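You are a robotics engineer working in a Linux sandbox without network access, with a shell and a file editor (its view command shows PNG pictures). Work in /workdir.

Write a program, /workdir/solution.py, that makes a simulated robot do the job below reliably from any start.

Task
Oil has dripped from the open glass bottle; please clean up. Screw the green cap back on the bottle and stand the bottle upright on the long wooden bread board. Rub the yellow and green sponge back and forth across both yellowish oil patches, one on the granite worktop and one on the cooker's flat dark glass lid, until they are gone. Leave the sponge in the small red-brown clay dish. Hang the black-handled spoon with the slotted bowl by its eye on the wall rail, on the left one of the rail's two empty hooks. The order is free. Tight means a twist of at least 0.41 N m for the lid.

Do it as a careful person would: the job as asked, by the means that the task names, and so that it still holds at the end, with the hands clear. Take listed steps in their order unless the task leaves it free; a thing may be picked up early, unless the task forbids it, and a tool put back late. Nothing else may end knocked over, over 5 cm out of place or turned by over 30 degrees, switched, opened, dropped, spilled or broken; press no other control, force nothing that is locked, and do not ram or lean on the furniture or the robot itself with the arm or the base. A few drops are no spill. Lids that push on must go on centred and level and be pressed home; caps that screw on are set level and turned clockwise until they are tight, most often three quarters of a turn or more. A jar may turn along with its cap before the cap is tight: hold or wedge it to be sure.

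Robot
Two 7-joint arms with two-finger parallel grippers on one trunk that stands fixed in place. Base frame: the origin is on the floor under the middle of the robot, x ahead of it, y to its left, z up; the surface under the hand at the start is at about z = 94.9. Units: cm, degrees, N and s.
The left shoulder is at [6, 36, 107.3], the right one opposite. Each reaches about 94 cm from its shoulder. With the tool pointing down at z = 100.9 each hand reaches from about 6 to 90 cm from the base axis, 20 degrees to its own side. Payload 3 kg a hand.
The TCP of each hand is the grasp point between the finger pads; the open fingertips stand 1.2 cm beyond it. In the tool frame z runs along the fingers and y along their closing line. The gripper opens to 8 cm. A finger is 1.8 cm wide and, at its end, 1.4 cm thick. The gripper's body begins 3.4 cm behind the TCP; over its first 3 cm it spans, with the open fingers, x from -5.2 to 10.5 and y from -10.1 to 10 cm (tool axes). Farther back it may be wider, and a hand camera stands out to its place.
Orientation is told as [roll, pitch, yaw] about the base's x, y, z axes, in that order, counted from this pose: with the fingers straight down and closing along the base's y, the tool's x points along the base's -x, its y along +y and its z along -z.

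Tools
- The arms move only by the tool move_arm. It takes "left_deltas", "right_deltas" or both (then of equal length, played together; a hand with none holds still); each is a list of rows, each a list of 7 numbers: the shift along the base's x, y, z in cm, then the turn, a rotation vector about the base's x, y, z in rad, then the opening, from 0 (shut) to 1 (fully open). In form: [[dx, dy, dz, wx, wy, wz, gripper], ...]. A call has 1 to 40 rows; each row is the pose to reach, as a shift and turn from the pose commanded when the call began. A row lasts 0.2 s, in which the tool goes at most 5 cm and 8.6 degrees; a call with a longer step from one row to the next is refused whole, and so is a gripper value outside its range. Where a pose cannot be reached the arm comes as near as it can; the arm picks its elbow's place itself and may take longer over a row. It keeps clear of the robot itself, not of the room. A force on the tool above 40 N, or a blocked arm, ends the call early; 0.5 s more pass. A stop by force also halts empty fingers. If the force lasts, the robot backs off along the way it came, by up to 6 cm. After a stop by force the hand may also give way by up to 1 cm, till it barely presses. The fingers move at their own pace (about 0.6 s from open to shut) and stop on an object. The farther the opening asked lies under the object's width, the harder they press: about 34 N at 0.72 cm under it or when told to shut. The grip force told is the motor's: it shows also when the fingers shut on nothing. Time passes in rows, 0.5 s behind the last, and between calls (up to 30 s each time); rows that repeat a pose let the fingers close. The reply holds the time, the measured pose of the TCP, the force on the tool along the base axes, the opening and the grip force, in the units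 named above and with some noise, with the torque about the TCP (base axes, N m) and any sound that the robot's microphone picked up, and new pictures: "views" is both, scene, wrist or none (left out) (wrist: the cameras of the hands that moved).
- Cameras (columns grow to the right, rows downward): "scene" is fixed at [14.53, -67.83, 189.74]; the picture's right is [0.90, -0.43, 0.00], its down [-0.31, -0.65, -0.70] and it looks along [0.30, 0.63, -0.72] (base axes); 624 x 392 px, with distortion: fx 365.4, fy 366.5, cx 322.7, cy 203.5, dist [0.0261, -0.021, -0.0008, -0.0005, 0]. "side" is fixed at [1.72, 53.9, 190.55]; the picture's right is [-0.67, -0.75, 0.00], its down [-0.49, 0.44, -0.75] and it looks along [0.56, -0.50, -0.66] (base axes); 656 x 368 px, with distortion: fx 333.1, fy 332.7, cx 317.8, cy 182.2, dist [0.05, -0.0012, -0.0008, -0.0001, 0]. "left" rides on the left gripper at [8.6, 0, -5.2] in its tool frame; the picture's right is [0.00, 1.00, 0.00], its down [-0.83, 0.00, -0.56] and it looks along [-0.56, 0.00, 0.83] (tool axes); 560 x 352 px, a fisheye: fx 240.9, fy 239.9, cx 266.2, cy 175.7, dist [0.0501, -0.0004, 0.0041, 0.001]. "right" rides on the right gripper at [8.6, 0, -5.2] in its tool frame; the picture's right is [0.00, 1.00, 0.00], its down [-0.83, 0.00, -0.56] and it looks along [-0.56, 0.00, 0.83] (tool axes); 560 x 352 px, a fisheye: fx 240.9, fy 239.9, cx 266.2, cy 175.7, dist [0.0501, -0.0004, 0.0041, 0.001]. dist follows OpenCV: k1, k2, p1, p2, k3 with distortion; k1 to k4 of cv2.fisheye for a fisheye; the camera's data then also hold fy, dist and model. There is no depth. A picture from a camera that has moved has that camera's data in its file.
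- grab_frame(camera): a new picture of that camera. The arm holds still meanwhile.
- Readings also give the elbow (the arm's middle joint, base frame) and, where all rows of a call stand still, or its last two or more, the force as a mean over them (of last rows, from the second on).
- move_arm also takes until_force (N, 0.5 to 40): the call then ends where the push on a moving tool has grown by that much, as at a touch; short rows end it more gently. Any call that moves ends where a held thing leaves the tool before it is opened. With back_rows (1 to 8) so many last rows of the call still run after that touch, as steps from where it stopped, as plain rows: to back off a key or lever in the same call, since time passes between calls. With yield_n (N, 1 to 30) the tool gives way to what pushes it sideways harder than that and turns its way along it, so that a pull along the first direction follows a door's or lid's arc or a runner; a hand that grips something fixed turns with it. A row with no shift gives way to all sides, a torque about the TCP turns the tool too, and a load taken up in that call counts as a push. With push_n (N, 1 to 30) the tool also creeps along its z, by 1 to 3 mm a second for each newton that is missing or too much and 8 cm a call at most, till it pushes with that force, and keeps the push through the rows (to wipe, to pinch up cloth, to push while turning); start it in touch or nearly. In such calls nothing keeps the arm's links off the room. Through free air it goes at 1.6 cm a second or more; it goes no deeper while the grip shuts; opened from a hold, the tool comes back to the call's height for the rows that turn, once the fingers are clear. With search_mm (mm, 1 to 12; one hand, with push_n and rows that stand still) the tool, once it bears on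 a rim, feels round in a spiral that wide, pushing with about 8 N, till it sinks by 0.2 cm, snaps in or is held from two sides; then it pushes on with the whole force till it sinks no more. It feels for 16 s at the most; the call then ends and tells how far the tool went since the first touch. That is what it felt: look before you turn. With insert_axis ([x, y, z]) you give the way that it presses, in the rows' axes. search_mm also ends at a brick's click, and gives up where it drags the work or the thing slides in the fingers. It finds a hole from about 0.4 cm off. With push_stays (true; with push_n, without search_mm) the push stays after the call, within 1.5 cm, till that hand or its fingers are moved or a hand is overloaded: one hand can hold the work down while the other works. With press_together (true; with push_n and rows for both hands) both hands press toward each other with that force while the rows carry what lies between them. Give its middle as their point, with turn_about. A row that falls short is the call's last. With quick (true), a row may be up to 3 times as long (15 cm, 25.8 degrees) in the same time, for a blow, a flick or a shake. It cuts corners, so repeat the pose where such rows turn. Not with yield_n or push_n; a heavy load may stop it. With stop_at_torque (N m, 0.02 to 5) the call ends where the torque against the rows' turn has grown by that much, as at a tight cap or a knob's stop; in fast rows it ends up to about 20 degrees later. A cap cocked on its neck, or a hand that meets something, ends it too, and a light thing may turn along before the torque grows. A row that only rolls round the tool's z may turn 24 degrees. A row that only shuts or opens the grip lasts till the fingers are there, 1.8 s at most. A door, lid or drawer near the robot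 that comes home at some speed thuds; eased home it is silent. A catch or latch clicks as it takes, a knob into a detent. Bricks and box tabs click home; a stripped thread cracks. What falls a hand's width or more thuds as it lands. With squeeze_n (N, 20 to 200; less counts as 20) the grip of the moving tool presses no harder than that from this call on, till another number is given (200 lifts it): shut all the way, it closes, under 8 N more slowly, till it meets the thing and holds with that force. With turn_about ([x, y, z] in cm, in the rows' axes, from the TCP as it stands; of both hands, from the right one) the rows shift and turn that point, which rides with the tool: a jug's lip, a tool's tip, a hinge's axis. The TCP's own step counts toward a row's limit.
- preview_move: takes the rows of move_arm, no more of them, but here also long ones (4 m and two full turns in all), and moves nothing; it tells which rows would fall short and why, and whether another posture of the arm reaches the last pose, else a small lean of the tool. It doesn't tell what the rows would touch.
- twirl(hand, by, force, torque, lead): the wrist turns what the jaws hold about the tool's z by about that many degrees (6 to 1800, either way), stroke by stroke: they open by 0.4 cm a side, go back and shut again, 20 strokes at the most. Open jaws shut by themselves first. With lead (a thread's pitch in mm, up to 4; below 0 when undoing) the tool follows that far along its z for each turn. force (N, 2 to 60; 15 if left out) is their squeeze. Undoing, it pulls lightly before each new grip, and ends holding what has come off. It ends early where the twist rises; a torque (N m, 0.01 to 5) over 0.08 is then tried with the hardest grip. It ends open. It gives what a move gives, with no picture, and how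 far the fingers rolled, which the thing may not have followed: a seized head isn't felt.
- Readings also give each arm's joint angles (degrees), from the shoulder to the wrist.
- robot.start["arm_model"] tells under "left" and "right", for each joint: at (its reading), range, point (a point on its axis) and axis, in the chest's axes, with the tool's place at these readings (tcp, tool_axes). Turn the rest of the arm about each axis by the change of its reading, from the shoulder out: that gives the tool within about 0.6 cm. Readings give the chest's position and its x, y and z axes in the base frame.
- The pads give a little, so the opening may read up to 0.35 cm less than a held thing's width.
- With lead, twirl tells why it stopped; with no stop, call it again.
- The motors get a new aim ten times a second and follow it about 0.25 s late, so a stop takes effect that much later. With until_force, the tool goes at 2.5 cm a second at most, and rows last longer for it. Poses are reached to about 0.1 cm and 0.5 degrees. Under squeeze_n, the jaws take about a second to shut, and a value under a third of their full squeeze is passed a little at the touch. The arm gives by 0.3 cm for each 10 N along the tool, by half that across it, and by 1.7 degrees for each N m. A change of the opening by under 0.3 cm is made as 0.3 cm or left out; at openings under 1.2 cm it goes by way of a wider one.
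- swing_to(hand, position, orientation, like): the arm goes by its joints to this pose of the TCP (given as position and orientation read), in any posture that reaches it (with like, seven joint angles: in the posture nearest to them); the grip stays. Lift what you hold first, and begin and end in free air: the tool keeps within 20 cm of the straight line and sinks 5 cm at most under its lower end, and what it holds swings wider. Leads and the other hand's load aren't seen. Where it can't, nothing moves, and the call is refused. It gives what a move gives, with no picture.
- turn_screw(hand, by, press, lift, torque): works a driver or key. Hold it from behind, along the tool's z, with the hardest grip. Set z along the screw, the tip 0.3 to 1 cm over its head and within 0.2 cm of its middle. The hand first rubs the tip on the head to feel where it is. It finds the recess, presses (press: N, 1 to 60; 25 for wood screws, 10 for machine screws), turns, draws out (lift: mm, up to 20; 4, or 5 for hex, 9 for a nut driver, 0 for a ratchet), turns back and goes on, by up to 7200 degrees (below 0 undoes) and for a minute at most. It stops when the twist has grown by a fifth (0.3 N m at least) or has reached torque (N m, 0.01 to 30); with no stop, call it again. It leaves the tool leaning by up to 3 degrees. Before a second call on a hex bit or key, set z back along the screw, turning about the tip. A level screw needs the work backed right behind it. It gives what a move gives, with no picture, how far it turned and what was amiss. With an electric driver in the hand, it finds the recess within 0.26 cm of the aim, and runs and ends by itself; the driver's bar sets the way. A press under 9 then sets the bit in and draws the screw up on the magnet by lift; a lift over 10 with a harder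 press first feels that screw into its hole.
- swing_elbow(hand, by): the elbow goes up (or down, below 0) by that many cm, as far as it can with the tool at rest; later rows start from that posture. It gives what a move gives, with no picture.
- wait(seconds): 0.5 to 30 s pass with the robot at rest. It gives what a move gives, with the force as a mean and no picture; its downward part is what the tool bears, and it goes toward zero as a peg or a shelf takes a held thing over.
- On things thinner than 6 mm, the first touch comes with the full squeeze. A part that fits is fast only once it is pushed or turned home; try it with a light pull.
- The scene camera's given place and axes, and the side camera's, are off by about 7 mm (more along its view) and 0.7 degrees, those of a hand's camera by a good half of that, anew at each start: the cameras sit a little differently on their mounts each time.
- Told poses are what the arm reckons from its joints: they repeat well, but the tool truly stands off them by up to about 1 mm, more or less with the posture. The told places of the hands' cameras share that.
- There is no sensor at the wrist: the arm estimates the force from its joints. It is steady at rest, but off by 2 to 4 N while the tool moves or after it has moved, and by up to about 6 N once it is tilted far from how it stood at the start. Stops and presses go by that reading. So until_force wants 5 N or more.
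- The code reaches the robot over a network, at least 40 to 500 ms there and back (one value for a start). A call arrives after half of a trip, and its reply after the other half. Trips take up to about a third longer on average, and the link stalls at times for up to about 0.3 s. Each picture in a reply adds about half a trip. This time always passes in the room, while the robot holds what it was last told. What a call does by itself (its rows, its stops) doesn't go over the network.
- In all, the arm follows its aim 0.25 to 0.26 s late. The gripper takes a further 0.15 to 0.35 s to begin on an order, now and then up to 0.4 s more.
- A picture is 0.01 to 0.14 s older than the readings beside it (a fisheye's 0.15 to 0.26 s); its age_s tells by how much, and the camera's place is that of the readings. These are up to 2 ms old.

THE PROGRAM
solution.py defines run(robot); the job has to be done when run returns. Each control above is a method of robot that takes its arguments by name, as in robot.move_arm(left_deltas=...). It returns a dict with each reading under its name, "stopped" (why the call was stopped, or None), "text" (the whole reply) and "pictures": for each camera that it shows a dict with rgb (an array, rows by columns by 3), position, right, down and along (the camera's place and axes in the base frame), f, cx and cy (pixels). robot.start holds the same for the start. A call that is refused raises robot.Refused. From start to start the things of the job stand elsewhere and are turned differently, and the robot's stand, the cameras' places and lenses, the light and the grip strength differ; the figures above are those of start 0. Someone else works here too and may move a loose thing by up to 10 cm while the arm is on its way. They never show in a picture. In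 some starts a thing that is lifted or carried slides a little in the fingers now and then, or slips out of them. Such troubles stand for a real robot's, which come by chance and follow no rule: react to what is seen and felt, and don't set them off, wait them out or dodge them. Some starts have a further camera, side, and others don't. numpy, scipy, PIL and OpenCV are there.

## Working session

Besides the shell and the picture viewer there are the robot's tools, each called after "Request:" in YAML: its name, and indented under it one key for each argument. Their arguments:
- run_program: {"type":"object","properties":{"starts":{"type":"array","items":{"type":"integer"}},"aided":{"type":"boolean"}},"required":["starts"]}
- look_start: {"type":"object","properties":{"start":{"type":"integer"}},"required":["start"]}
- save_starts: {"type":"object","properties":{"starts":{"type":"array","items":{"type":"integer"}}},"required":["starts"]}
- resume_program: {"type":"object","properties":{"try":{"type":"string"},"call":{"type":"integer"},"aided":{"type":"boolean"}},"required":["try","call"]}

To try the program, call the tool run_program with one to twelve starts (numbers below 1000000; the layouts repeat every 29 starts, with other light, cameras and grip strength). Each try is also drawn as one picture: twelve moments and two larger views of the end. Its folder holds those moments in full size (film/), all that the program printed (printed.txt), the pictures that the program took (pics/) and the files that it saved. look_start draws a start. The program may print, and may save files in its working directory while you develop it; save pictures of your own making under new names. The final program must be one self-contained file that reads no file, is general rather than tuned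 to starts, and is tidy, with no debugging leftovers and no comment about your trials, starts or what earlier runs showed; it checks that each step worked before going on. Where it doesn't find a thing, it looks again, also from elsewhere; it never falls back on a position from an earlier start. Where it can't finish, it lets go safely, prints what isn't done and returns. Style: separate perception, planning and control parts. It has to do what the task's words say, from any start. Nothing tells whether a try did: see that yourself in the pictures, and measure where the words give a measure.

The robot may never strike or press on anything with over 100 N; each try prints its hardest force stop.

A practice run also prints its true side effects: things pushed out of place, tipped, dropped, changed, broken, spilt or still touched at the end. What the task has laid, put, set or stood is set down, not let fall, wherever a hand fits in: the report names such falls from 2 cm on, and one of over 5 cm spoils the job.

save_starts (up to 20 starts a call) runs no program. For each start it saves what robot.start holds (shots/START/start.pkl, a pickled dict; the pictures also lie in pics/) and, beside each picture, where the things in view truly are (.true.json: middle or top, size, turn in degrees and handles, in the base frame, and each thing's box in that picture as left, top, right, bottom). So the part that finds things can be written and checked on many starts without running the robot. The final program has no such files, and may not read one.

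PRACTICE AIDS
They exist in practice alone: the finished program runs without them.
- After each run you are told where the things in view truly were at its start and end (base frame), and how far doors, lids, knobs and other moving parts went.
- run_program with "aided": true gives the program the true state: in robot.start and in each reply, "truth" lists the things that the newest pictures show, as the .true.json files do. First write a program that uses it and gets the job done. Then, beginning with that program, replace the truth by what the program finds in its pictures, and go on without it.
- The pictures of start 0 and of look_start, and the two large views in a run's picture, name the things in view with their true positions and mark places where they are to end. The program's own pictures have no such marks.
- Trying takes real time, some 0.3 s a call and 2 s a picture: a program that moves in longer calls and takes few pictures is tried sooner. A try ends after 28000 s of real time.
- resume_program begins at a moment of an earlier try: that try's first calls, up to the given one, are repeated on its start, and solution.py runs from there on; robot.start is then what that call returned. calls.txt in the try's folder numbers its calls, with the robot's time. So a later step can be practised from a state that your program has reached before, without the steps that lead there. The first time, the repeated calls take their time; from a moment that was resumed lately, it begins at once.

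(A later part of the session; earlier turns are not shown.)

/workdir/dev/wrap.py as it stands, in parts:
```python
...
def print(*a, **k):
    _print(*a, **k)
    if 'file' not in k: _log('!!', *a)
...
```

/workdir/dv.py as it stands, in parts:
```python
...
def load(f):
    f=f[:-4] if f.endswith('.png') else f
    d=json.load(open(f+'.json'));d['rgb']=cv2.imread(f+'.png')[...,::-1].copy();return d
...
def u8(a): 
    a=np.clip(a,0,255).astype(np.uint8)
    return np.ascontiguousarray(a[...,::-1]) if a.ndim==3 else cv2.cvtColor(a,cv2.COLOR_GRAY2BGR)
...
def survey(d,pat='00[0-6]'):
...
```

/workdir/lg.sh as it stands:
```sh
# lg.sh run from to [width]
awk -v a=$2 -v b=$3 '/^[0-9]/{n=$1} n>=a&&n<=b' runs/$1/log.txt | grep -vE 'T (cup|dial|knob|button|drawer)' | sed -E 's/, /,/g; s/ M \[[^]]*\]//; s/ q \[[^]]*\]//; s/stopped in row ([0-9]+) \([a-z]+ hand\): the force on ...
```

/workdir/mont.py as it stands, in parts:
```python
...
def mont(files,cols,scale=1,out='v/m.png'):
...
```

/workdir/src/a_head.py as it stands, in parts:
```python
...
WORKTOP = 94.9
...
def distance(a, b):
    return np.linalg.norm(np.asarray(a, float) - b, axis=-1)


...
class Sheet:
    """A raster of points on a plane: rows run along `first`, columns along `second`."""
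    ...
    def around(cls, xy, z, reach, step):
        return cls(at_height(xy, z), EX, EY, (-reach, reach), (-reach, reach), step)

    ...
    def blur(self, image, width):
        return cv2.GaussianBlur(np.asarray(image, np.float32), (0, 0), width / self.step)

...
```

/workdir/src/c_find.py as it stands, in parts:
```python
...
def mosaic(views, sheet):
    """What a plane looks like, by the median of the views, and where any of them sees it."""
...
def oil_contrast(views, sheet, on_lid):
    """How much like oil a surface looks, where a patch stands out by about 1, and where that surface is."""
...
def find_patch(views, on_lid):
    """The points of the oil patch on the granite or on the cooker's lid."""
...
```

```bash
cd /workdir && grep -hE '^ +T ' runs/007_start0/log.txt | awk '{print $2}' | sort | uniq -c; bash lg.sh 007_start1 1 200 170 | grep -vE 'views_from|survey/move_both|calibrate' | head -150
```

```text
      1 board
      6 bottle
      2 button
    521 cup
      2 dial
      1 dish
      1 drawer
      2 knob
      8 lid
      1 masher
      1 opener
    109 sponge
      4 spoon
      1 strainer
      1 tree
      1 whisk
1 t2.1 move_both L [31.96,22.04,138.05] [-0.1,0.0,-0.1] F [1.5,-2.1,-2.1] w 8.0 0.0 
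1 t2.1 move_both R [31.96,-22.03,138.04] [-0.1,0.1,0.0] F [-1.6,0.2,1.9] w 8.0 0.0 
 T lid [52. -15. 95.7] tilt 0 yaw -90.0
 T spoon [85.1 15.5 124.6] tilt 0 yaw -90.0
 T opener [85.1 8.7 126.5] tilt 0 yaw -90.0
 T strainer [85. -5.5 127.1] tilt 0 yaw -90.0
 T spoon [85. -24.5 119.6] tilt 0 yaw -90.0
 T whisk [85.1 21.5 120.7] tilt 0 yaw -90.0
 T masher [85.1 2.5 122.6] tilt 0 yaw -90.0
 = find_bottle (([45.34,-23.77, 94.9]),0.0) 0.9s
 = find_cap (([51.98,-14.99, 95.7]),-89.8) 0.4s
 = find_sponge (([32.11,-23.94, 96.5]),60.7) 0.4s
 = find_dish (([56.75,34.11,98.5]),-74.5) 0.4s
 = find_board (([69.9 ,-8.47,96.2]),-88.7) 0.4s
 = find_spoon (([58.15,18.2 ,95.7]),0.1) 0.6s
 = find_patch (([39.94,-9.89,94.9]),([6.5 ,8.25,0.])) 1.1399506330490112 0.3s
 = find_patch (([49.82,-46.98, 94.9]),([6.25,8.75,0.])) 1.047351360321045 0.3s
 = find_hook [85.08 -13.1 142.55] (([-24.65,-18.65,-13.1 , -5.6 , 2.4 , 8.7 , 15.4 , 21.4]),([1.32,1.38,1.44,1.39,1.43,1.48,1.47,1.41],dtype=float32),([4.48,0.33,0.03,1.4
15 t38.9 survey_rail/move_both L [39.97,19.98,127.11] [-0.1,0.1,0.1] F [-1.3,1.1,0.4] w 8.0 0.1 
15 t38.9 survey_rail/move_both R [40.03,-20.04,127.01] [0.2,0.2,0.3] F [-0.6,-0.3,-0.9] w 8.0 0.0 
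 = plan_capping_place (([67.25,-24.09, 96.5]),0.0) 0.0s
16 t41.3 fetch/take/park/go/move L [33.99,43.01,126.86] [-0.1,0.1,0.1] F [-0.1,0.7,-1.5] w 8.0 0.2 
17 t43.3 fetch/take/go/move R [45.3,-23.76,125.0] [-0.1,0.2,14.4] F [-0.2,-0.5,-0.2] w 8.0 0.1 
18 t44.2 fetch/take/look_again/look R [45.3,-23.76,125.02] [-0.1,0.1,14.4] F [-0.1,-0.5,-0.3] w 8.0 0.0 
 = find_bottle (([45.41,-23.61, 94.9]),0.0) 0.1s
19 t46.2 fetch/take/move R [45.46,-23.6,121.04] [0.1,-0.2,15.4] F [0.2,0.5,-0.9] w 8.0 0.1 
20 t48.4 fetch/take/feel R [45.37,-23.59,117.92] [0.1,-0.1,14.9] F [0.3,0.8,-2.7] w 8.0 0.0 
21 t50.3 fetch/take/grip R [45.36,-23.61,117.96] [0.0,0.1,14.9] F [1.2,-0.1,-2.6] w 2.7 33.1 
 = plan_capping_place (([67.25,-24.09, 96.5]),0.0) 0.0s
22 t53.9 carry_onto/carry/move R [67.25,-24.01,120.91] [0.0,0.0,0.2] F [-2.3,-1.8,-5.7] w 2.7 32.8 
 T bottle [67.2 -24. 110.3] tilt 0 yaw -84.0
23 t54.8 carry_onto/look R [67.27,-24.02,120.93] [0.0,0.0,0.2] F [-2.3,-1.9,-5.9] w 2.7 32.7 
 = find_past_load (([69.99,-8.52,96.2]),-89.6) 0.0s
24 t56.0 put_down/move R [67.25,-24.13,121.06] [0.0,0.0,-0.3] F [-2.1,-1.1,-5.6] w 2.7 33.2 
25 t59.0 put_down/feel R [67.29,-24.11,119.54] [0.0,0.0,0.2] F [-0.3,-0.4,-4.3] w 2.7 33.0 TOUCH11
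 T bottle [67.2 -24.1 108.9] tilt 0 yaw -84.0
26 t60.3 put_down/grip R [67.29,-24.11,119.55] [0.0,0.0,0.2] F [-0.8,-0.1,-1.8] w 3.7 0.1 
27 t61.9 put_down/grip R [67.29,-24.11,119.54] [0.0,0.0,0.2] F [-0.8,-0.1,-1.7] w 7.96 0.1 
28 t64.1 put_down/move R [67.19,-24.06,126.59] [0.0,0.0,0.2] F [0.2,0.9,-1.5] w 7.96 0.0 
29 t65.0 look_again/look R [67.2,-24.05,126.61] [0.0,0.0,0.2] F [0.0,1.1,-1.3] w 7.96 0.0 
 = find_bottle (([67.39,-24.06, 96.5]),0.0) 0.1s
30 t69.1 fetch/take/go/move R [52.01,-15.04,103.57] [0.2,-0.1,14.6] F [-1.5,-1.0,-1.0] w 5.17 0.0 
31 t70.0 fetch/take/look_again/look R [52.01,-15.05,103.52] [0.1,-0.1,14.6] F [-1.6,-0.8,-1.1] w 5.17 0.0 
 = find_cap (([52.01,-14.91, 95.7]),1.7) 0.1s
32 t72.0 fetch/take/move R [51.99,-14.9,99.46] [0.1,0.1,15.1] F [-1.5,-0.6,1.1] w 5.17 0.0 
33 t74.0 fetch/take/feel R [52.02,-14.88,96.53] [-0.3,-0.2,15.1] F [-2.4,1.5,0.1] w 5.17 0.0 
34 t76.0 fetch/take/grip R [52.01,-14.87,96.48] [-0.3,-0.2,15.1] F [-2.5,1.3,0.0] w 3.15 32.8 
35 t77.0 look R [52.01,-14.87,96.48] [-0.3,-0.2,15.1] F [-2.6,1.3,0.0] w 3.15 33.0 
 = cap_in_hand [-0.05 0.17 1.58] 0.0s
36 t81.0 go/move R [67.34,-24.11,125.33] [-0.1,0.2,-0.2] F [-0.9,1.2,0.8] w 3.14 33.1 
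 T lid [67.3 -24.1 124.4] tilt 2 yaw -103.0
37 t82.0 look_again/look R [67.36,-24.1,125.32] [-0.1,0.2,-0.1] F [-0.5,1.3,0.6] w 3.14 33.4 
 = find_bottle (([67.39,-24.04, 96.5]),0.0) 0.1s
38 t84.4 bottle_held/go/move L [45.09,23.95,127.01] [0.0,0.2,0.1] F [0.6,1.4,-0.9] w 8.0 0.1 
39 t90.0 bottle_held/move L [65.09,-13.85,105.03] [-15.0,90.0,87.7] F [-2.1,1.3,-0.7] w 8.0 0.1 
40 t91.0 bottle_held/look_again/look R [67.35,-24.09,125.32] [-0.1,0.2,-0.2] F [-0.3,3.1,-0.2] w 3.14 33.0 
 = find_bottle (([67.4 ,-24.05, 96.5]),0.0) 0.1s
41 t93.0 bottle_held/move L [66.14,-18.85,104.93] [-8.4,90.0,94.2] F [-2.0,1.7,0.4] w 8.0 0.2 
42 t95.7 bottle_held/feel L [67.31,-23.61,105.02] [-0.5,90.0,102.1] F [-1.2,1.0,0.7] w 8.0 0.2 
43 t97.8 bottle_held/grip L [67.3,-23.6,105.06] [-128.0,90.0,-25.5] F [-2.9,-0.7,0.5] w 6.5 33.6 
 T bottle [67.5 -24.1 108.9] tilt 0 yaw -83.0
44 t98.7 set_cap_on/look R [67.35,-24.09,125.32] [-0.1,0.2,-0.1] F [-0.1,3.1,0.0] w 3.14 32.7 
 = find_bottle (([67.61,-24. , 96.5]),0.0) 0.1s
 = cap_in_hand [0.11 0.12 1.58] 0.0s
45 t100.5 set_cap_on/move R [67.78,-24.15,123.55] [0.3,-0.1,-0.2] F [-2.1,0.9,-0.3] w 3.14 33.1 
 T lid [67.7 -24.1 122.6] tilt 3 yaw -103.0
46 t102.7 set_cap_on/feel R [67.71,-24.12,123.1] [0.3,0.0,-0.1] F [-2.0,1.0,-0.1] w 3.14 33.4 TOUCH7
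 T lid [67.7 -24.1 122.2] tilt 3 yaw -103.0
47 t109.3 set_cap_on R [67.41,-24.11,122.08] [0.0,0.2,-0.1] F [0.0,-0.6,-0.3] w 3.14 32.9 stopped in row 2 (right hand): it sank and bears again,or is held from two sides
 >> right joints allow a turn about the tool's z of: [110.0,-220.0] | the right tool went since the first touch: [-0.25,0.02,-1.0] | stopped in row 2 (right hand): it san
 T lid [67.3 -24.1 121.2] tilt 0 yaw -103.0
48 t136.0 tighten_cap R [67.44,-24.19,121.77] [0.4,0.1,-30.6] F [0.6,-1.1,0.1] w 4.85 0.0 the twist at the wrist rose to the torque asked for 223.0
 T lid [67.4 -24.1 120.9] tilt 0 yaw -9.0
49 t137.8 move R [67.43,-24.2,125.26] [0.3,0.1,-30.6] F [-1.0,-0.4,-0.5] w 5.24 0.0 
50 t141.6 park/go/move R [37.94,-56.97,127.03] [0.3,0.0,0.0] F [-0.5,0.6,0.2] w 5.24 0.1 
 T lid [49.1 -77.5 94.] tilt None yaw None
 = plan_hanger right 0.0s
 = plan_final_place (([69.63, 3.19,96.5]),0.0) 0.1s
51 t146.0 shift_bottle/move L [69.47,3.54,106.0] [2.4,90.0,122.0] F [-0.2,-0.4,-4.8] w 6.44 33.1 
 T bottle [69.7 3.1 109.7] tilt 0 yaw -70.0
 T lid [69.8 3.1 121.7] tilt 0 yaw 4.0
52 t148.8 shift_bottle/feel L [69.48,3.53,105.17] [37.5,90.0,157.1] F [-0.1,-0.4,-3.5] w 6.44 33.4 TOUCH10
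 T bottle [69.8 3.1 108.9] tilt 0 yaw -70.0
 T lid [69.8 3. 120.9] tilt 0 yaw 4.0
53 t150.2 bottle_held/grip L [69.48,3.52,105.18] [7.8,90.0,127.5] F [-0.1,-0.5,-0.4] w 8.0 0.0 
54 t152.3 bottle_held/move L [65.44,10.55,105.11] [21.9,90.0,141.5] F [-1.1,-0.4,-0.9] w 8.0 0.1 
55 t158.3 bottle_held/move L [45.01,23.98,127.08] [-0.3,0.1,-0.1] F [0.7,2.1,-2.0] w 8.0 0.0 
56 t160.5 park/go/move L [34.02,42.99,126.91] [-0.1,-0.2,-0.1] F [-0.3,-0.4,-0.7] w 8.0 0.0 
57 t164.5 go/move R [60.81,0.03,128.26] [0.1,0.0,-0.1] F [1.0,0.5,-1.7] w 5.24 0.1 
58 t165.4 look_again/look R [60.8,0.03,128.29] [0.2,0.0,-0.1] F [1.1,0.5,-1.4] w 5.24 0.1 
 = find_capped_bottle (([70.09, 3.23,96.5]),-2.5) 0.1s
59 t169.6 fetch/take/park/go/move R [38.0,-57.06,127.02] [-0.2,-0.1,0.2] F [-0.6,1.3,0.1] w 5.24 0.1 
60 t175.3 fetch/take/go/move L [32.12,-23.93,107.21] [0.3,0.2,-119.3] F [-2.1,0.3,-1.4] w 8.0 0.1 
61 t176.3 fetch/take/look_again/look L [32.1,-23.94,107.23] [0.3,0.2,-119.3] F [-2.0,0.2,-1.3] w 8.0 0.0 
 = find_sponge (([32.2 ,-23.95, 96.5]),60.0) 0.1s
62 t178.5 fetch/take/move L [32.18,-23.9,100.25] [0.2,-0.3,-119.7] F [-1.1,-0.1,-1.0] w 8.0 0.2 
63 t180.6 fetch/take/feel L [32.2,-23.91,97.11] [-0.1,-0.2,-120.1] F [-0.2,0.7,-2.1] w 8.0 0.0 
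64 t184.2 fetch/take/grip L [32.24,-24.01,97.2] [-0.4,0.4,-120.1] F [-0.1,1.8,-0.2] w 2.64 15.5 
 = plan_rest (([39. ,-21. , 96.5]),0.0) 0.3s
65 t189.4 fetch/lay_aside/carry/move L [39.01,-20.98,100.12] [-0.1,-0.2,-0.5] F [-1.2,-0.1,-2.6] w 2.38 17.6 
 T sponge [39.1 -20.9 99.2] tilt None yaw None
66 t190.8 fetch/lay_aside/put_down/move L [38.94,-21.01,98.61] [0.0,-0.1,0.6] F [1.3,1.4,-2.5] w 2.38 17.7 
 T sponge [39. -21. 97.7] tilt None yaw None
67 t193.7 fetch/lay_aside/put_down/feel L [39.02,-21.01,97.17] [0.0,-0.1,0.0] F [0.6,0.8,1.2] w 2.39 17.6 TOUCH11
 T sponge [39.1 -21. 96.6] tilt None yaw None
68 t195.8 fetch/lay_aside/put_down/grip L [38.98,-20.95,97.09] [0.0,-0.1,0.0] F [-0.8,1.0,-1.9] w 6.5 0.1 
69 t198.1 fetch/lay_aside/put_down/move L [39.01,-21.01,107.25] [0.0,-0.1,0.0] F [-0.7,0.9,-2.6] w 6.5 0.1 
 T sponge [39.1 -21. 106.7] tilt None yaw None
70 t203.7 fetch/take/park/go/move L [33.97,43.08,126.92] [0.1,0.2,0.0] F [-0.4,1.2,-2.2] w 6.5 0.3 
 T sponge [34.1 43.1 126.4] tilt None yaw None
71 t208.1 fetch/take/go/move R [38.98,-20.99,107.2] [0.0,0.0,0.0] F [-0.7,-0.6,0.9] w 7.85 0.0 
72 t209.0 fetch/take/look_again/look R [39.0,-20.99,107.23] [0.0,0.0,0.0] F [-0.6,-0.5,0.8] w 7.85 0.1 
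 = find_sponge None 0.1s
!! Trouble: the sponge isn't where it was.
73 t210.2 let_go/go/move L [34.02,43.0,127.04] [0.2,0.2,0.0] F [0.2,0.9,-2.1] w 6.5 0.5 
74 t214.5 let_go/go/move R [37.97,-57.08,127.0] [0.1,0.0,0.0] F [-1.1,0.0,-0.3] w 7.85 0.0 
75 t217.5 move_both L [40.0,20.01,127.01] [0.0,-0.1,0.0] F [1.9,0.9,-1.1] w 6.5 0.2 
75 t217.5 move_both R [40.05,-19.94,126.92] [-0.1,0.0,-0.1] F [0.1,-0.4,-0.6] w 7.85 0.2 
 T sponge [40.1 20. 126.5] tilt None yaw None
 T sponge [47.8 18. 126.5] tilt None yaw None
 T sponge [45. 24.1 126.5] tilt None yaw None
 T sponge [40.1 20. 126.4] tilt None yaw None
 T sponge [48. 17.8 126.5] tilt None yaw None
 = find_dish None 0.4s
 = find_sponge None 0.4s
 T sponge [56. 16. 126.5] tilt None yaw None
 T sponge [54. 34.1 126.4] tilt None yaw None
 T tree [73. 56. 113.5] tilt 0 yaw -65.0
 T sponge [37.8 36. 126.5] tilt None yaw None
 T sponge [40.1 20. 126.5] tilt None yaw None
 = find_dish None 0.7s
 = find_sponge None 0.7s
93 t253.8 fetch/take/park/go/move L [33.91,42.95,126.95] [0.0,-0.3,0.1] F [-1.0,-0.2,-2.2] w 6.5 0.2 
 T sponge [34. 43. 126.4] tilt None yaw None
94 t256.1 fetch/take/go/move R [39.02,-21.02,107.13] [0.0,-0.3,0.2] F [-1.1,0.4,0.5] w 7.85 0.1 
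95 t257.1 fetch/take/look_again/look R [39.02,-21.02,107.16] [0.0,-0.3,0.2] F [-1.1,0.3,0.7] w 7.85 0.0 
 = find_sponge None 0.1s
!! Trouble: the sponge isn't where it was.
96 t258.2 let_go/go/move L [34.05,43.04,127.0] [-0.3,0.1,0.1] F [-1.1,1.4,-2.1] w 6.5 0.2 
 T sponge [34.2 43.1 126.5] tilt None yaw None
97 t262.6 let_go/go/move R [37.88,-57.08,127.0] [0.1,0.0,-0.1] F [-1.6,-0.2,-1.0] w 7.85 0.1 
98 t265.6 move_both L [40.02,20.02,127.01] [0.0,0.2,-0.2] F [-0.9,-0.1,-1.9] w 6.5 0.2 
98 t265.6 move_both R [40.07,-19.88,127.03] [-0.1,0.0,-0.2] F [-0.8,0.0,-0.6] w 7.85 0.0 
 T sponge [40.1 20. 126.5] tilt None yaw None
 T sponge [47.7 18. 126.5] tilt None yaw None
 T sponge [45. 24.1 126.5] tilt None yaw None
 T sponge [40.1 20. 126.4] tilt None yaw None
 T sponge [48. 17.9 126.4] tilt None yaw None
 = find_dish None 0.3s
 = find_sponge None 0.3s
```

```bash
cd /workdir && bash lg.sh 007_start0 56 112 150 | grep -vE 'views_from|survey/move_both|calibrate' | sed -E 's/ \[-?0\.[0-9],-?0\.[0-9],-?0\.[0-9]\]//' | head -120; ls runs/007_start0/pics | tr '\n' ' ' | cut -c1-1500
```

```text
56 t179.2 go/move R [57.13,1.85,128.32] F [0.4,-0.4,2.2] w 5.18 0.0 
57 t180.2 look_again/look R [57.15,1.82,128.28] F [0.0,-0.2,2.5] w 5.18 0.0 
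 = find_capped_bottle (([61.22, 1.83,96.5]),1.1) 0.1s
58 t184.6 fetch/take/go/move R [41.26,-22.28,107.24] [-0.1,0.0,-62.3] F [-0.6,0.1,1.4] w 7.78 0.0 
59 t185.5 fetch/take/look_again/look R [41.26,-22.3,107.2] [0.0,0.0,-62.3] F [-0.7,0.4,1.5] w 7.78 0.2 
 = find_sponge (([41.3 ,-22.22, 96.5]),-62.2) 0.1s
60 t187.7 fetch/take/move R [41.35,-22.17,100.2] [-0.1,0.0,-62.3] F [-0.4,0.8,1.8] w 7.78 0.1 
61 t190.0 fetch/take/feel R [41.22,-22.29,97.21] [-0.1,0.1,-61.8] F [-0.9,0.5,2.5] w 7.78 0.0 
62 t193.4 fetch/take/grip R [41.24,-22.28,97.24] [-0.1,0.0,-61.8] F [-1.0,0.3,3.8] w 2.74 13.8 
63 t197.2 rub/carry/move R [49.92,-46.95,100.19] F [-1.2,1.5,1.3] w 2.38 17.6 
 T sponge [49.9 -47. 99.2] tilt None yaw None
64 t198.6 rub/move R [49.83,-46.91,98.14] F [0.2,1.7,1.7] w 2.38 17.5 
 T sponge [49.8 -46.9 97.2] tilt None yaw None
65 t200.5 rub/feel R [49.86,-47.04,96.94] F [-1.2,0.7,3.8] w 2.41 17.7 TOUCH6
 T sponge [49.9 -47.1 96.3] tilt None yaw None
66 t209.3 rub/move R [49.6,-52.29,96.74] F [1.4,3.6,6.2] w 2.41 18.2 
 T sponge [49.6 -52.3 96.2] tilt None yaw None
67 t217.2 rub/move R [51.8,-52.31,96.72] F [-0.2,3.8,8.3] w 2.41 17.6 
 T sponge [51.8 -52.3 96.2] tilt None yaw None
68 t222.3 rub/carry/move R [40.0,-9.88,99.96] F [-0.6,0.7,0.9] w 2.38 17.4 
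 T sponge [40.1 -9.9 99.] tilt None yaw None
69 t223.7 rub/move R [40.05,-9.82,98.21] F [-0.2,0.3,1.8] w 2.38 17.5 
 T sponge [40.1 -9.8 97.2] tilt None yaw None
70 t225.5 rub/feel R [40.07,-9.79,97.23] F [1.0,1.7,3.4] w 2.41 18.0 TOUCH5
 T sponge [40.1 -9.8 96.6] tilt None yaw None
71 t234.3 rub/move R [39.83,-3.39,97.0] F [1.2,-2.7,6.6] w 2.41 17.3 
 T sponge [39.9 -3.5 96.5] tilt None yaw None
72 t243.1 rub/move R [43.3,-5.86,96.99] F [0.0,-2.9,7.2] w 2.41 17.6 
 T sponge [43.4 -5.9 96.5] tilt None yaw None
73 t245.7 rub/move R [43.28,-15.38,97.0] F [-0.2,3.8,6.7] w 2.41 17.8 
 T sponge [43.4 -15.3 96.5] tilt None yaw None
 = plan_rest (([42. ,-15. , 96.5]),0.0) 0.3s
74 t247.8 lay_aside/carry/move R [41.99,-15.13,100.0] F [-0.1,-0.1,1.3] w 2.38 17.6 
 T sponge [42.1 -15.1 99.] tilt None yaw None
75 t249.2 lay_aside/put_down/move R [42.02,-14.98,98.63] F [0.3,1.0,1.6] w 2.38 17.4 
 T sponge [42.1 -15. 97.6] tilt None yaw None
76 t252.2 lay_aside/put_down/feel R [42.03,-14.99,97.1] F [-0.8,0.3,5.0] w 2.41 17.9 TOUCH11
 T sponge [42.1 -15. 96.5] tilt None yaw None
77 t254.3 lay_aside/put_down/grip R [41.94,-15.01,97.06] F [-0.2,0.0,1.7] w 6.52 0.1 
78 t256.7 lay_aside/put_down/move R [41.97,-15.03,107.21] F [0.7,0.7,1.5] w 6.52 0.1 
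 T sponge [42.1 -17.1 96.5] tilt None yaw None
79 t258.7 is_clean/go/move R [39.04,-14.69,112.92] F [0.6,0.8,1.8] w 6.52 0.0 
80 t259.6 is_clean/look R [39.06,-14.71,112.91] F [0.7,0.8,1.8] w 6.52 0.1 
81 t261.7 is_clean/go/move R [39.04,-4.81,112.88] F [-0.4,0.1,1.6] w 6.52 0.0 
82 t262.7 is_clean/look R [39.03,-4.82,112.88] F [-0.4,0.0,1.7] w 6.52 0.1 
 = oil_left 0.11076683 0.1s
83 t266.6 is_clean/go/move R [48.86,-52.03,112.91] F [-0.3,1.0,1.8] w 6.52 0.1 
84 t267.5 is_clean/look R [48.89,-51.98,112.89] F [-0.2,0.9,1.3] w 6.52 0.0 
85 t269.6 is_clean/go/move R [48.86,-41.97,112.87] F [-1.1,0.3,0.9] w 6.52 0.1 
86 t270.5 is_clean/look R [48.86,-41.97,112.88] F [-1.1,0.3,1.0] w 6.52 0.0 
 = oil_left 0.49353915 0.1s
!! Trouble: the oil on the cooker lid isn't gone.
87 t271.7 let_go/go/move L [34.01,43.06,127.0] F [-1.4,1.4,1.3] w 7.99 0.0 
88 t275.1 let_go/go/move R [37.94,-56.98,127.0] F [0.7,1.0,1.7] w 6.52 0.1 
89 t278.1 move_both L [39.9,20.01,127.03] F [0.2,2.0,0.6] w 7.99 0.0 
89 t278.1 move_both R [40.05,-19.99,127.0] F [-0.7,0.7,2.0] w 6.52 0.2 
 = find_dish (([56.44,34.45,98.5]),-45.3) 0.4s
 = find_sponge (([42.08,-17.1 , 96.5]),-0.4) 0.4s
99 t300.7 fetch/take/park/go/move L [33.95,43.02,126.96] F [-0.3,2.0,1.7] w 7.99 0.2 
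100 t303.6 fetch/take/go/move R [42.02,-17.05,107.14] F [-1.4,1.9,1.5] w 7.81 0.1 
101 t304.6 fetch/take/look_again/look R [42.03,-17.06,107.17] F [-1.3,1.8,1.5] w 7.81 0.0 
 = find_sponge (([42. ,-17. , 96.5]),0.3) 0.1s
102 t306.9 fetch/take/move R [42.06,-17.06,100.21] F [-0.9,0.8,1.9] w 7.81 0.1 
103 t309.1 fetch/take/feel R [41.96,-16.92,97.22] F [-1.0,1.0,-0.2] w 7.81 0.0 
104 t312.5 fetch/take/grip R [42.0,-16.94,97.24] F [0.4,0.6,2.4] w 2.7 14.1 
105 t316.7 rub/carry/move R [49.81,-47.09,100.13] F [-0.9,1.9,0.1] w 2.38 17.7 
 T sponge [49.9 -47.1 99.1] tilt None yaw None
106 t318.1 rub/move R [49.86,-46.91,98.25] F [-0.6,2.4,1.5] w 2.38 17.2 
 T sponge [49.9 -46.9 97.2] tilt None yaw None
107 t320.1 rub/feel R [49.93,-46.92,96.93] F [-1.1,0.8,3.7] w 2.38 18.0 TOUCH6
 T sponge [50. -46.9 96.3] tilt None yaw None
108 t328.9 rub/move R [49.65,-51.52,96.74] F [1.0,3.3,6.3] w 2.41 18.0 
 T sponge [49.7 -51.5 96.2] tilt None yaw None
109 t337.1 rub/move R [51.79,-52.33,96.72] F [2.2,3.5,7.0] w 2.38 17.9 
 T sponge [51.9 -52.3 96.2] tilt None yaw None
 = plan_rest (([42. ,-21. , 96.5]),0.0) 0.3s
110 t341.6 lay_aside/carry/move R [41.95,-21.12,100.01] F [-0.4,0.4,0.4] w 2.38 17.3 
 T sponge [42.1 -21.1 99.] tilt None yaw None
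111 t342.9 lay_aside/put_down/move R [42.04,-21.04,98.59] F [-0.3,0.5,0.4] w 2.38 17.6 
 T sponge [42.2 -21.1 97.6] tilt None yaw None
112 t345.8 lay_aside/put_down/feel R [42.07,-21.02,97.21] F [0.2,1.4,3.8] w 2.38 18.2 TOUCH10
 T sponge [42.2 -21. 96.6] tilt None yaw None
000_left.json 000_left.png 000_right.json 000_right.png 000_scene.json 000_scene.png 000_side.json 000_side.png 003_left.json 003_left.png 003_right.json 003_right.png 006_left.json 006_left.png 006_right.json 006_right.png 009_left.json 009_left.png 009_right.json 009_right.png 011_left.json 011_left.png 011_right.json 011_right.png 016_left.json 016_left.png 016_right.json 016_right.png 019_left.json 019_left.png 019_right.json 019_right.png 024_right.json 024_right.png 031_right.json 031_right.png 038_right.json 038_right.png 041_right.json 041_right.png 046_right.json 046_right.png 049_right.json 049_right.png 053_right.json 053_right.png 058_right.json 058_right.png 075_right.json 075_right.png 078_right.json 078_right.png 104_right.json 104_right.png 107_right.json 107_right.png 109_right.json 109_right.png 111_right.json 111_right.png 117_left.json 117_left.png 117_right.json 117_right.png 119_left.json 119_left.png 119_right.json 119_right.png 121_left.json 121_left.png 121_right.json 121_right.png 124_left.json 124_left.png 124_right.json 124_right.png 128_right.json 128_right.png 146_right.json 146_right.png 148_right.json 148_right.png 154_left.json 154_left.png 154_right.json 154_right.png 156_left.json 156_left.png 156_right.json 156_right.png 158_left.json 158_left.png 158_right.json 158_right.png 160_left.json 160_left.png 160_right.json 160_right.png 165_right.json 165_right.png 182_right.json 182_right.png 184_right.json 184_right.png 187_left.json 187_left.p
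```

```bash
cd /workdir && cat mont.py && ls runs/007_start1/pics/*left.png | tr '\n' ' ' | sed 's/runs\/007_start1\/pics\///g' | cut -c1-600; P=runs/007_start0/pics; python3 mont.py 2 1.25 $P/104_right.png $P/107_right.png $P/109_right.png $P/111_right.png
```

```text
import sys,cv2,numpy as np
def mont(files,cols,scale=1,out='v/m.png'):
    ims=[cv2.imread(f) if isinstance(f,str) else f for f in files]
    ims=[cv2.resize(i,None,fx=scale,fy=scale,interpolation=cv2.INTER_CUBIC if scale>1 else cv2.INTER_AREA) for i in ims]
    h=max(i.shape[0] for i in ims);w=max(i.shape[1] for i in ims)
    rows=(len(ims)+cols-1)//cols
    M=np.zeros((rows*h,cols*w,3),np.uint8)
    for k,i in enumerate(ims):
        r,c=divmod(k,cols);M[r*h:r*h+i.shape[0],c*w:c*w+i.shape[1]]=i
        if isinstance(files[k],str): cv2.putText(M,files[k].replace('shots/','').replace('pics/','')[-28:-4],(c*w+3,r*h+12),0,.4,(0,255,255),1)
    cv2.imwrite(out,M)
if __name__=='__main__':
    mont(sys.argv[3:],int(sys.argv[1]),float(sys.argv[2]))
000_left.png 003_left.png 006_left.png 009_left.png 011_left.png 016_left.png 019_left.png 082_left.png 102_left.png 104_left.png 107_left.png 109_left.png 111_left.png 114_left.png 116_left.png 118_left.png 128_left.png 131_left.png 133_left.png 135_left.png 137_left.png 140_left.png 142_left.png 144_left.png 154_left.png 156_left.png 159_left.png 161_left.png 163_left.png 165_left.png 168_left.png 170_left.png 180_left.png 182_left.png 184_left.png 186_left.png 189_left.png 191_left.png 193_left.png 195_left.png 204_left.png 206_left.png 212_left.png 214_left.png 216_left.png 218_left.png 22
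```

View /workdir/v/m.png

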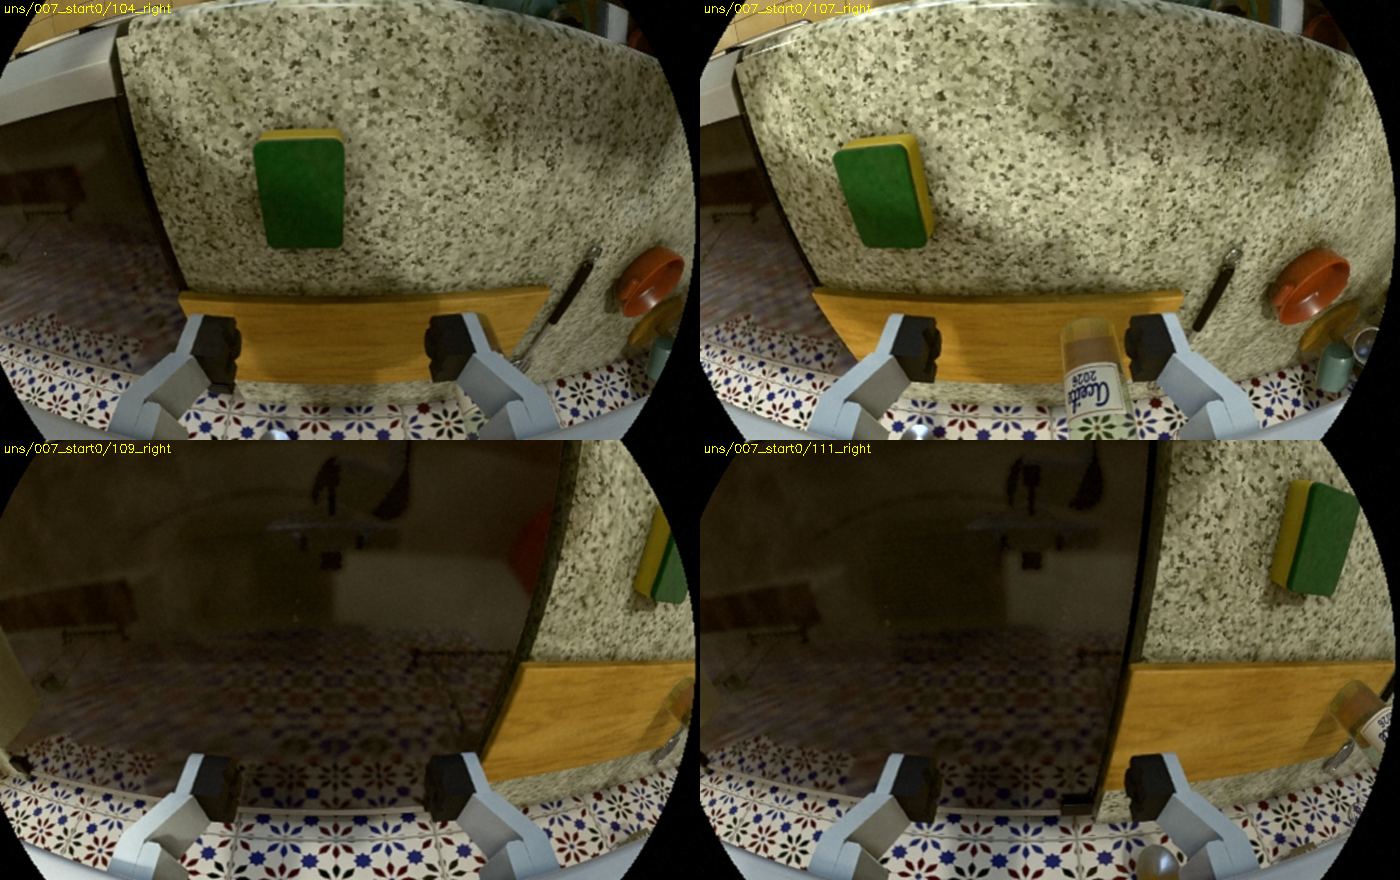

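```bash
cd /workdir && cat dv.py; cat runs/007_start0/calls.txt | head -30 | cut -c1-150; cat runs/007_start0/pics/109_right.json
```

```text
import glob,json,os,sys,time,pickle
for f in sorted(glob.glob('/workdir/src/*.py')): exec(compile(open(f).read(),f,'exec'))
from mont import mont
np.set_printoptions(precision=2,suppress=True,linewidth=200)
def load(f):
    f=f[:-4] if f.endswith('.png') else f
    d=json.load(open(f+'.json'));d['rgb']=cv2.imread(f+'.png')[...,::-1].copy();return d
def V(f,m=None):
    h='left' if 'left' in os.path.basename(f) else 'right'
    return View(h,load(f),np.zeros(6) if m is None else m[h])
def u8(a): 
    a=np.clip(a,0,255).astype(np.uint8)
    return np.ascontiguousarray(a[...,::-1]) if a.ndim==3 else cv2.cvtColor(a,cv2.COLOR_GRAY2BGR)
def truth(s):
    T={}
    for f in glob.glob(f'/workdir/shots/{s%29}/pics/*.true.json'):
        for t in json.load(open(f))['things']: T[t['name'].split()[-1]]=t
    return T
def survey(d,pat='00[0-6]'):
    fs=sorted(glob.glob(f'{d}/pics/{pat}_[lr]*.png'));c=f'{d}/cal.pkl'.replace('/','_');c='v/'+c
    if os.path.exists(c): m,bal=pickle.load(open(c,'rb'))
    else:
        vs=[V(f) for f in fs];m=calibrate_mounts(vs) if len(vs)>2 else {h:np.zeros(6) for h in HANDS};bal={h:calibrate_balance([v for v in vs if v.hand==h]) for h in HANDS};pickle.dump((m,bal),open(c,'wb'))
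    def mk(f):
        f=f if '/' in f else f'{d}/pics/{f}'
        h='left' if 'left' in os.path.basename(f) else 'right';return View(h,load(f),m[h],bal[h])
    return [mk(f) for f in fs],mk
1 1.9 s move_arm
2 4.3 s move_arm
3 5.2 s move_arm
4 8.7 s move_arm
5 9.7 s move_arm
6 13.1 s move_arm
7 14.0 s move_arm
8 17.5 s move_arm
9 18.5 s move_arm
10 28.5 s move_arm
11 31.1 s move_arm
12 32.0 s move_arm
13 34.1 s move_arm
14 35.1 s move_arm
15 39.1 s move_arm
16 41.5 s move_arm
17 44.5 s move_arm
18 45.4 s move_arm
19 47.5 s move_arm
20 49.5 s move_arm
21 51.2 s move_arm
22 56.4 s move_arm
23 57.4 s move_arm
24 58.5 s move_arm
25 61.3 s move_arm
26 62.7 s move_arm
27 64.2 s move_arm
28 66.4 s move_arm
29 67.3 s move_arm
30 71.2 s move_arm
{"position": [40.28, -51.92, 118.1], "right": [0.0045, 1.0, -0.0011], "down": [0.8287, -0.003, 0.5596], "along": [0.5596, -0.0034, -0.8287], "f": 240.9, "cx": 266.2, "cy": 175.7, "fy": 239.9, "dist": [0.0501, -0.0004, 0.0041, 0.001], "model": "fisheye", "age_s": 0.18}
```

```bash
cd /workdir && python3 - <<'EOF'
import re
s=open('dv.py').read()
s=s.replace("""    fs=sorted(glob.glob(f'{d}/pics/{pat}_[lr]*.png'));""","""    fs=sorted(glob.glob(f'{d}/pics/{pat}_[lr]*.png')) if '004_' in d else pics(d)[2:10]
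    """)
s=s.replace("def survey(","def pics(d): return sorted(glob.glob(f'{d}/pics/*_left.png')+glob.glob(f'{d}/pics/*_right.png'))\ndef survey(")
s+='''
def listing(d):
    for f in pics(d):
        j=json.load(open(f[:-4]+'.json'));print(os.path.basename(f),np.array(j['position']),np.array(j['along']))
def near(d,p,r=3):
    return [f for f in pics(d) if distance(json.load(open(f[:-4]+'.json'))['position'],p)<r]
'''
open('dv.py','w').write(s)
EOF
cat > t17.py <<'EOF'
from dv import *
ims=[]
for d in ['runs/007_start0','runs/007_start5','runs/007_start17','runs/007_start1']:
    vs,mk=survey(d);p=find_patch(vs,True);m=p.mean(0)
    a=near(d,m+(-9.6,-5,23.2),2)[:1]+near(d,m+(-9.6,5,23.2),2)[:1];print(d,a,m)
    sh=Sheet.around(m,WORKTOP,12,0.25)
    row=[]
    for vv in [vs]+[[mk(f)] for f in a]:
        o,s=oil_contrast(vv,sh,True);c,_=mosaic(vv,sh)
        row+=[u8(c*3),u8((o+0.2)*120)]
    row+=[u8(np.zeros(sh.shape))]*(6-len(row));ims+=row
    c,_=mosaic(vs,sh);ap=distance(sh.points[...,None,:],p[::3]).min(-1)
    print('in',np.median(c[distance(sh.points,m)<2],0),'out',np.median(c[(ap>1.5)&(ap<4)],0))
mont(ims,6,2.4)
EOF
python3 t17.py
```

```text
runs/007_start0 ['runs/007_start0/pics/109_right.png', 'runs/007_start0/pics/111_right.png'] [ 49.86 -46.97  94.9 ]
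in [47.65 41.33 15.42] out [32.77 25.4  10.22]
runs/007_start5 ['runs/007_start5/pics/210_right.png', 'runs/007_start5/pics/213_right.png'] [ 54.91 -46.76  94.9 ]
in [56.35 48.89 20.61] out [39.91 30.24 11.66]
runs/007_start17 ['runs/007_start17/pics/214_right.png', 'runs/007_start17/pics/216_right.png'] [ 49.89 -36.88  94.9 ]
in [45.53 39.34 13.41] out [30.97 22.85  5.76]
runs/007_start1 [] [ 49.82 -46.98  94.9 ]
in [55.17 48.33 20.96] out [39.42 30.73 13.42]
```

View /workdir/v/m.png

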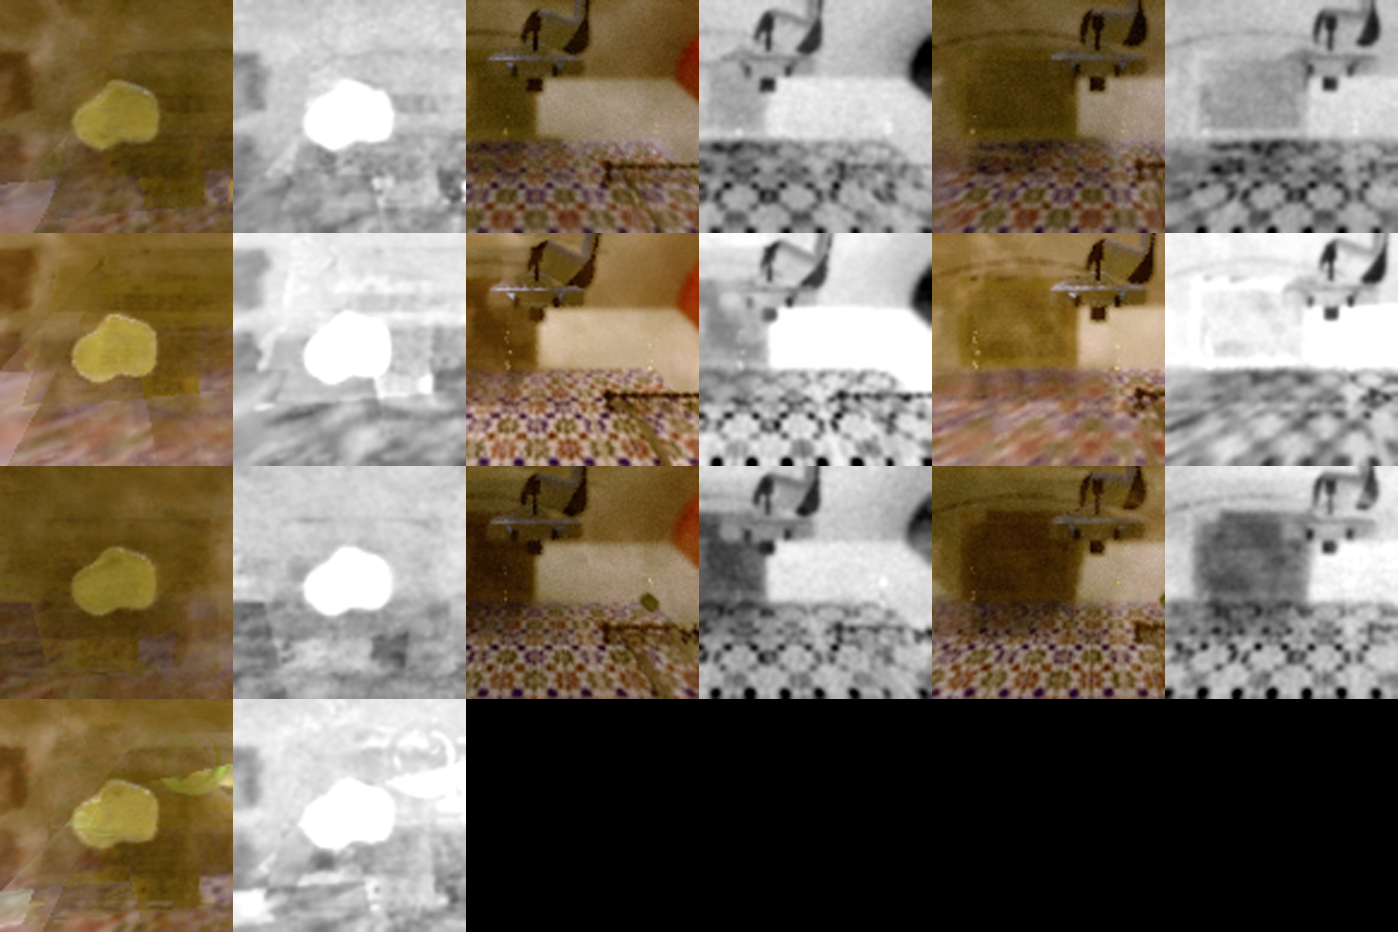

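```bash
cd /workdir && cat > t17.py <<'EOF'
from dv import *
ims=[]
for d in ['runs/007_start0','runs/007_start5','runs/007_start17']:
    vs,mk=survey(d);p=find_patch(vs,True);m=p.mean(0)
    A=near(d,m+(-9.6,-5,23.2),2);B=near(d,m+(-9.6,5,23.2),2);print(A,B)
    sh=Sheet.around(m,WORKTOP,10,0.08)
    for vv in [vs]+[[mk(f)] for f in (A[0],B[0])]:
        c,_=mosaic(vv,sh);c=sh.blur(c,0.3)
        ims+=[u8((c[...,1]-0.8*c[...,0])*20+100)]
    for f in (B[0],B[1]):
        c,_=mosaic([mk(f)],sh);ims+=[u8((c-sh.blur(c,0.6))*12+100)]
mont(ims,5,1.1)
EOF
python3 t17.py
```

```text
['runs/007_start0/pics/109_right.png', 'runs/007_start0/pics/146_right.png', 'runs/007_start0/pics/182_right.png'] ['runs/007_start0/pics/111_right.png', 'runs/007_start0/pics/148_right.png', 'runs/007_start0/pics/184_right.png']
['runs/007_start5/pics/210_right.png', 'runs/007_start5/pics/246_right.png', 'runs/007_start5/pics/305_right.png', 'runs/007_start5/pics/339_right.png'] ['runs/007_start5/pics/213_right.png', 'runs/007_start5/pics/248_right.png', 'runs/007_start5/pics/307_right.png', 'runs/007_start5/pics/341_right.png']
['runs/007_start17/pics/214_right.png', 'runs/007_start17/pics/249_right.png', 'runs/007_start17/pics/284_right.png', 'runs/007_start17/pics/329_right.png', 'runs/007_start17/pics/363_right.png'] ['runs/007_start17/pics/216_right.png', 'runs/007_start17/pics/251_right.png', 'runs/007_start17/pics/286_right.png', 'runs/007_start17/pics/331_right.png', 'runs/007_start17/pics/365_right.png']
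```

View /workdir/v/m.png

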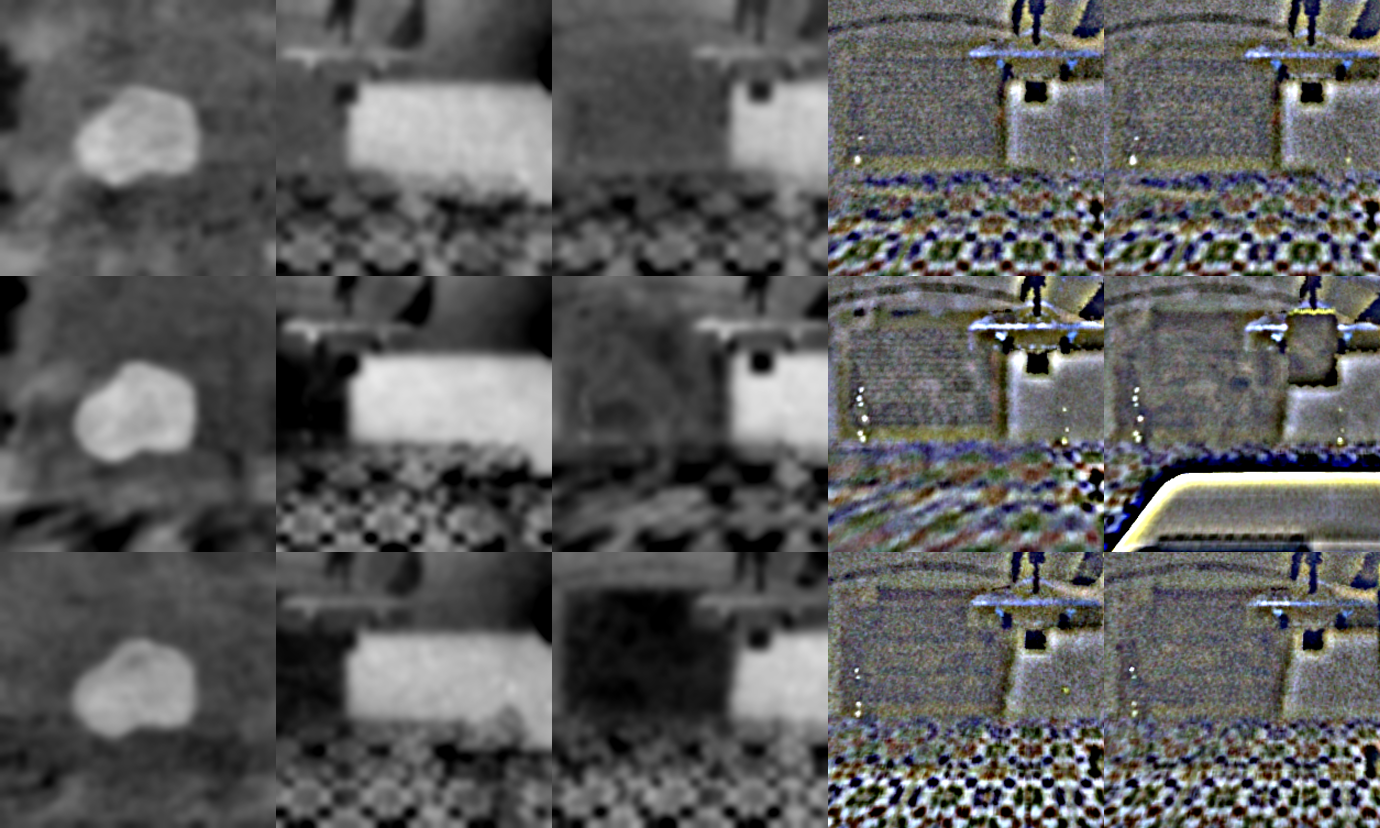

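```bash
cd /workdir && cat >> dv.py <<'EOF'
def surveys(d):
    P=pics(d);first=json.load(open(P[2][:-4]+'.json'))['position']
    return [P[P.index(f):P.index(f)+8] for f in near(d,first,1.0)]
EOF
cat > t17.py <<'EOF'
from dv import *
def oil_left2(views, patch, on_lid):
    sheet = Sheet.around(patch.mean(axis=0), WORKTOP, 11, 0.25)
    apart = distance(sheet.points[..., None, :], patch[::3]).min(axis=-1)
    oily, surface = oil_contrast(views, sheet, on_lid)
    beside = surface & (apart > 1.0) & (apart < 4.0)
    background = sheet.blur(oily * beside, 2.0) / np.maximum(sheet.blur(beside, 2.0), 1e-3)
    m=sheet.blur((oily - background) * surface, 0.4)
    return m[apart < 0.5].max(),m,mosaic(views,sheet)[0]
ims=[]
for d in ['runs/007_start0','runs/007_start5','runs/007_start17']:
    vs,mk=survey(d);S=surveys(d)
    for lid in (True,False):
        p=find_patch(vs,lid);r=[oil_left2([mk(f) for f in s],p,lid) for s in S];print(d,lid,[(os.path.basename(s[0])[:3],round(float(x[0]),2)) for s,x in zip(S,r)])
        for x in (r[0],r[-2],r[-1]): ims+=[u8(x[2]*(3 if lid else 1.3)),u8(x[1]*150+80)]
mont(ims,12,1.3)
EOF
python3 t17.py
```

```text
runs/007_start0 True [('003', 1.44), ('117', 0.27), ('154', 0.25), ('195', 0.32), ('222', 0.4), ('249', 0.36), ('276', 0.26), ('306', 0.24), ('320', 0.24), ('336', 0.4), ('352', 0.26)]
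runs/007_start0 False [('003', 1.28), ('117', 0.21), ('154', 0.13), ('195', 0.16), ('222', 1.05), ('249', 0.46), ('276', 0.39), ('306', 0.8), ('320', 0.77), ('336', 0.63), ('352', 0.5)]
runs/007_start5 True [('003', 1.63), ('082', 1.62), ('108', 1.64), ('133', 1.76), ('158', 1.82), ('218', 0.18), ('253', 0.34), ('278', 0.14), ('312', 0.22), ('365', 0.16), ('390', 0.2), ('414', 0.16), ('438', 0.19)]
runs/007_start5 False [('003', 1.26), ('082', 1.25), ('108', 1.42), ('133', 1.54), ('158', 1.58), ('218', 0.16), ('253', 0.2), ('278', 0.29), ('312', 0.23), ('365', 0.29), ('390', 0.31), ('414', 0.28), ('438', 0.3)]
runs/007_start17 True [('003', 1.41), ('078', 1.31), ('133', 1.4), ('222', 0.29), ('257', 0.21), ('291', 0.43), ('336', 0.16), ('375', 0.25), ('401', 0.2), ('428', 0.25), ('454', 0.15)]
runs/007_start17 False [('003', 1.92), ('078', 1.88), ('133', 1.92), ('222', 0.25), ('257', 0.18), ('291', 0.17), ('336', 0.18), ('375', 0.35), ('401', 0.31), ('428', 0.35), ('454', 0.32)]
```

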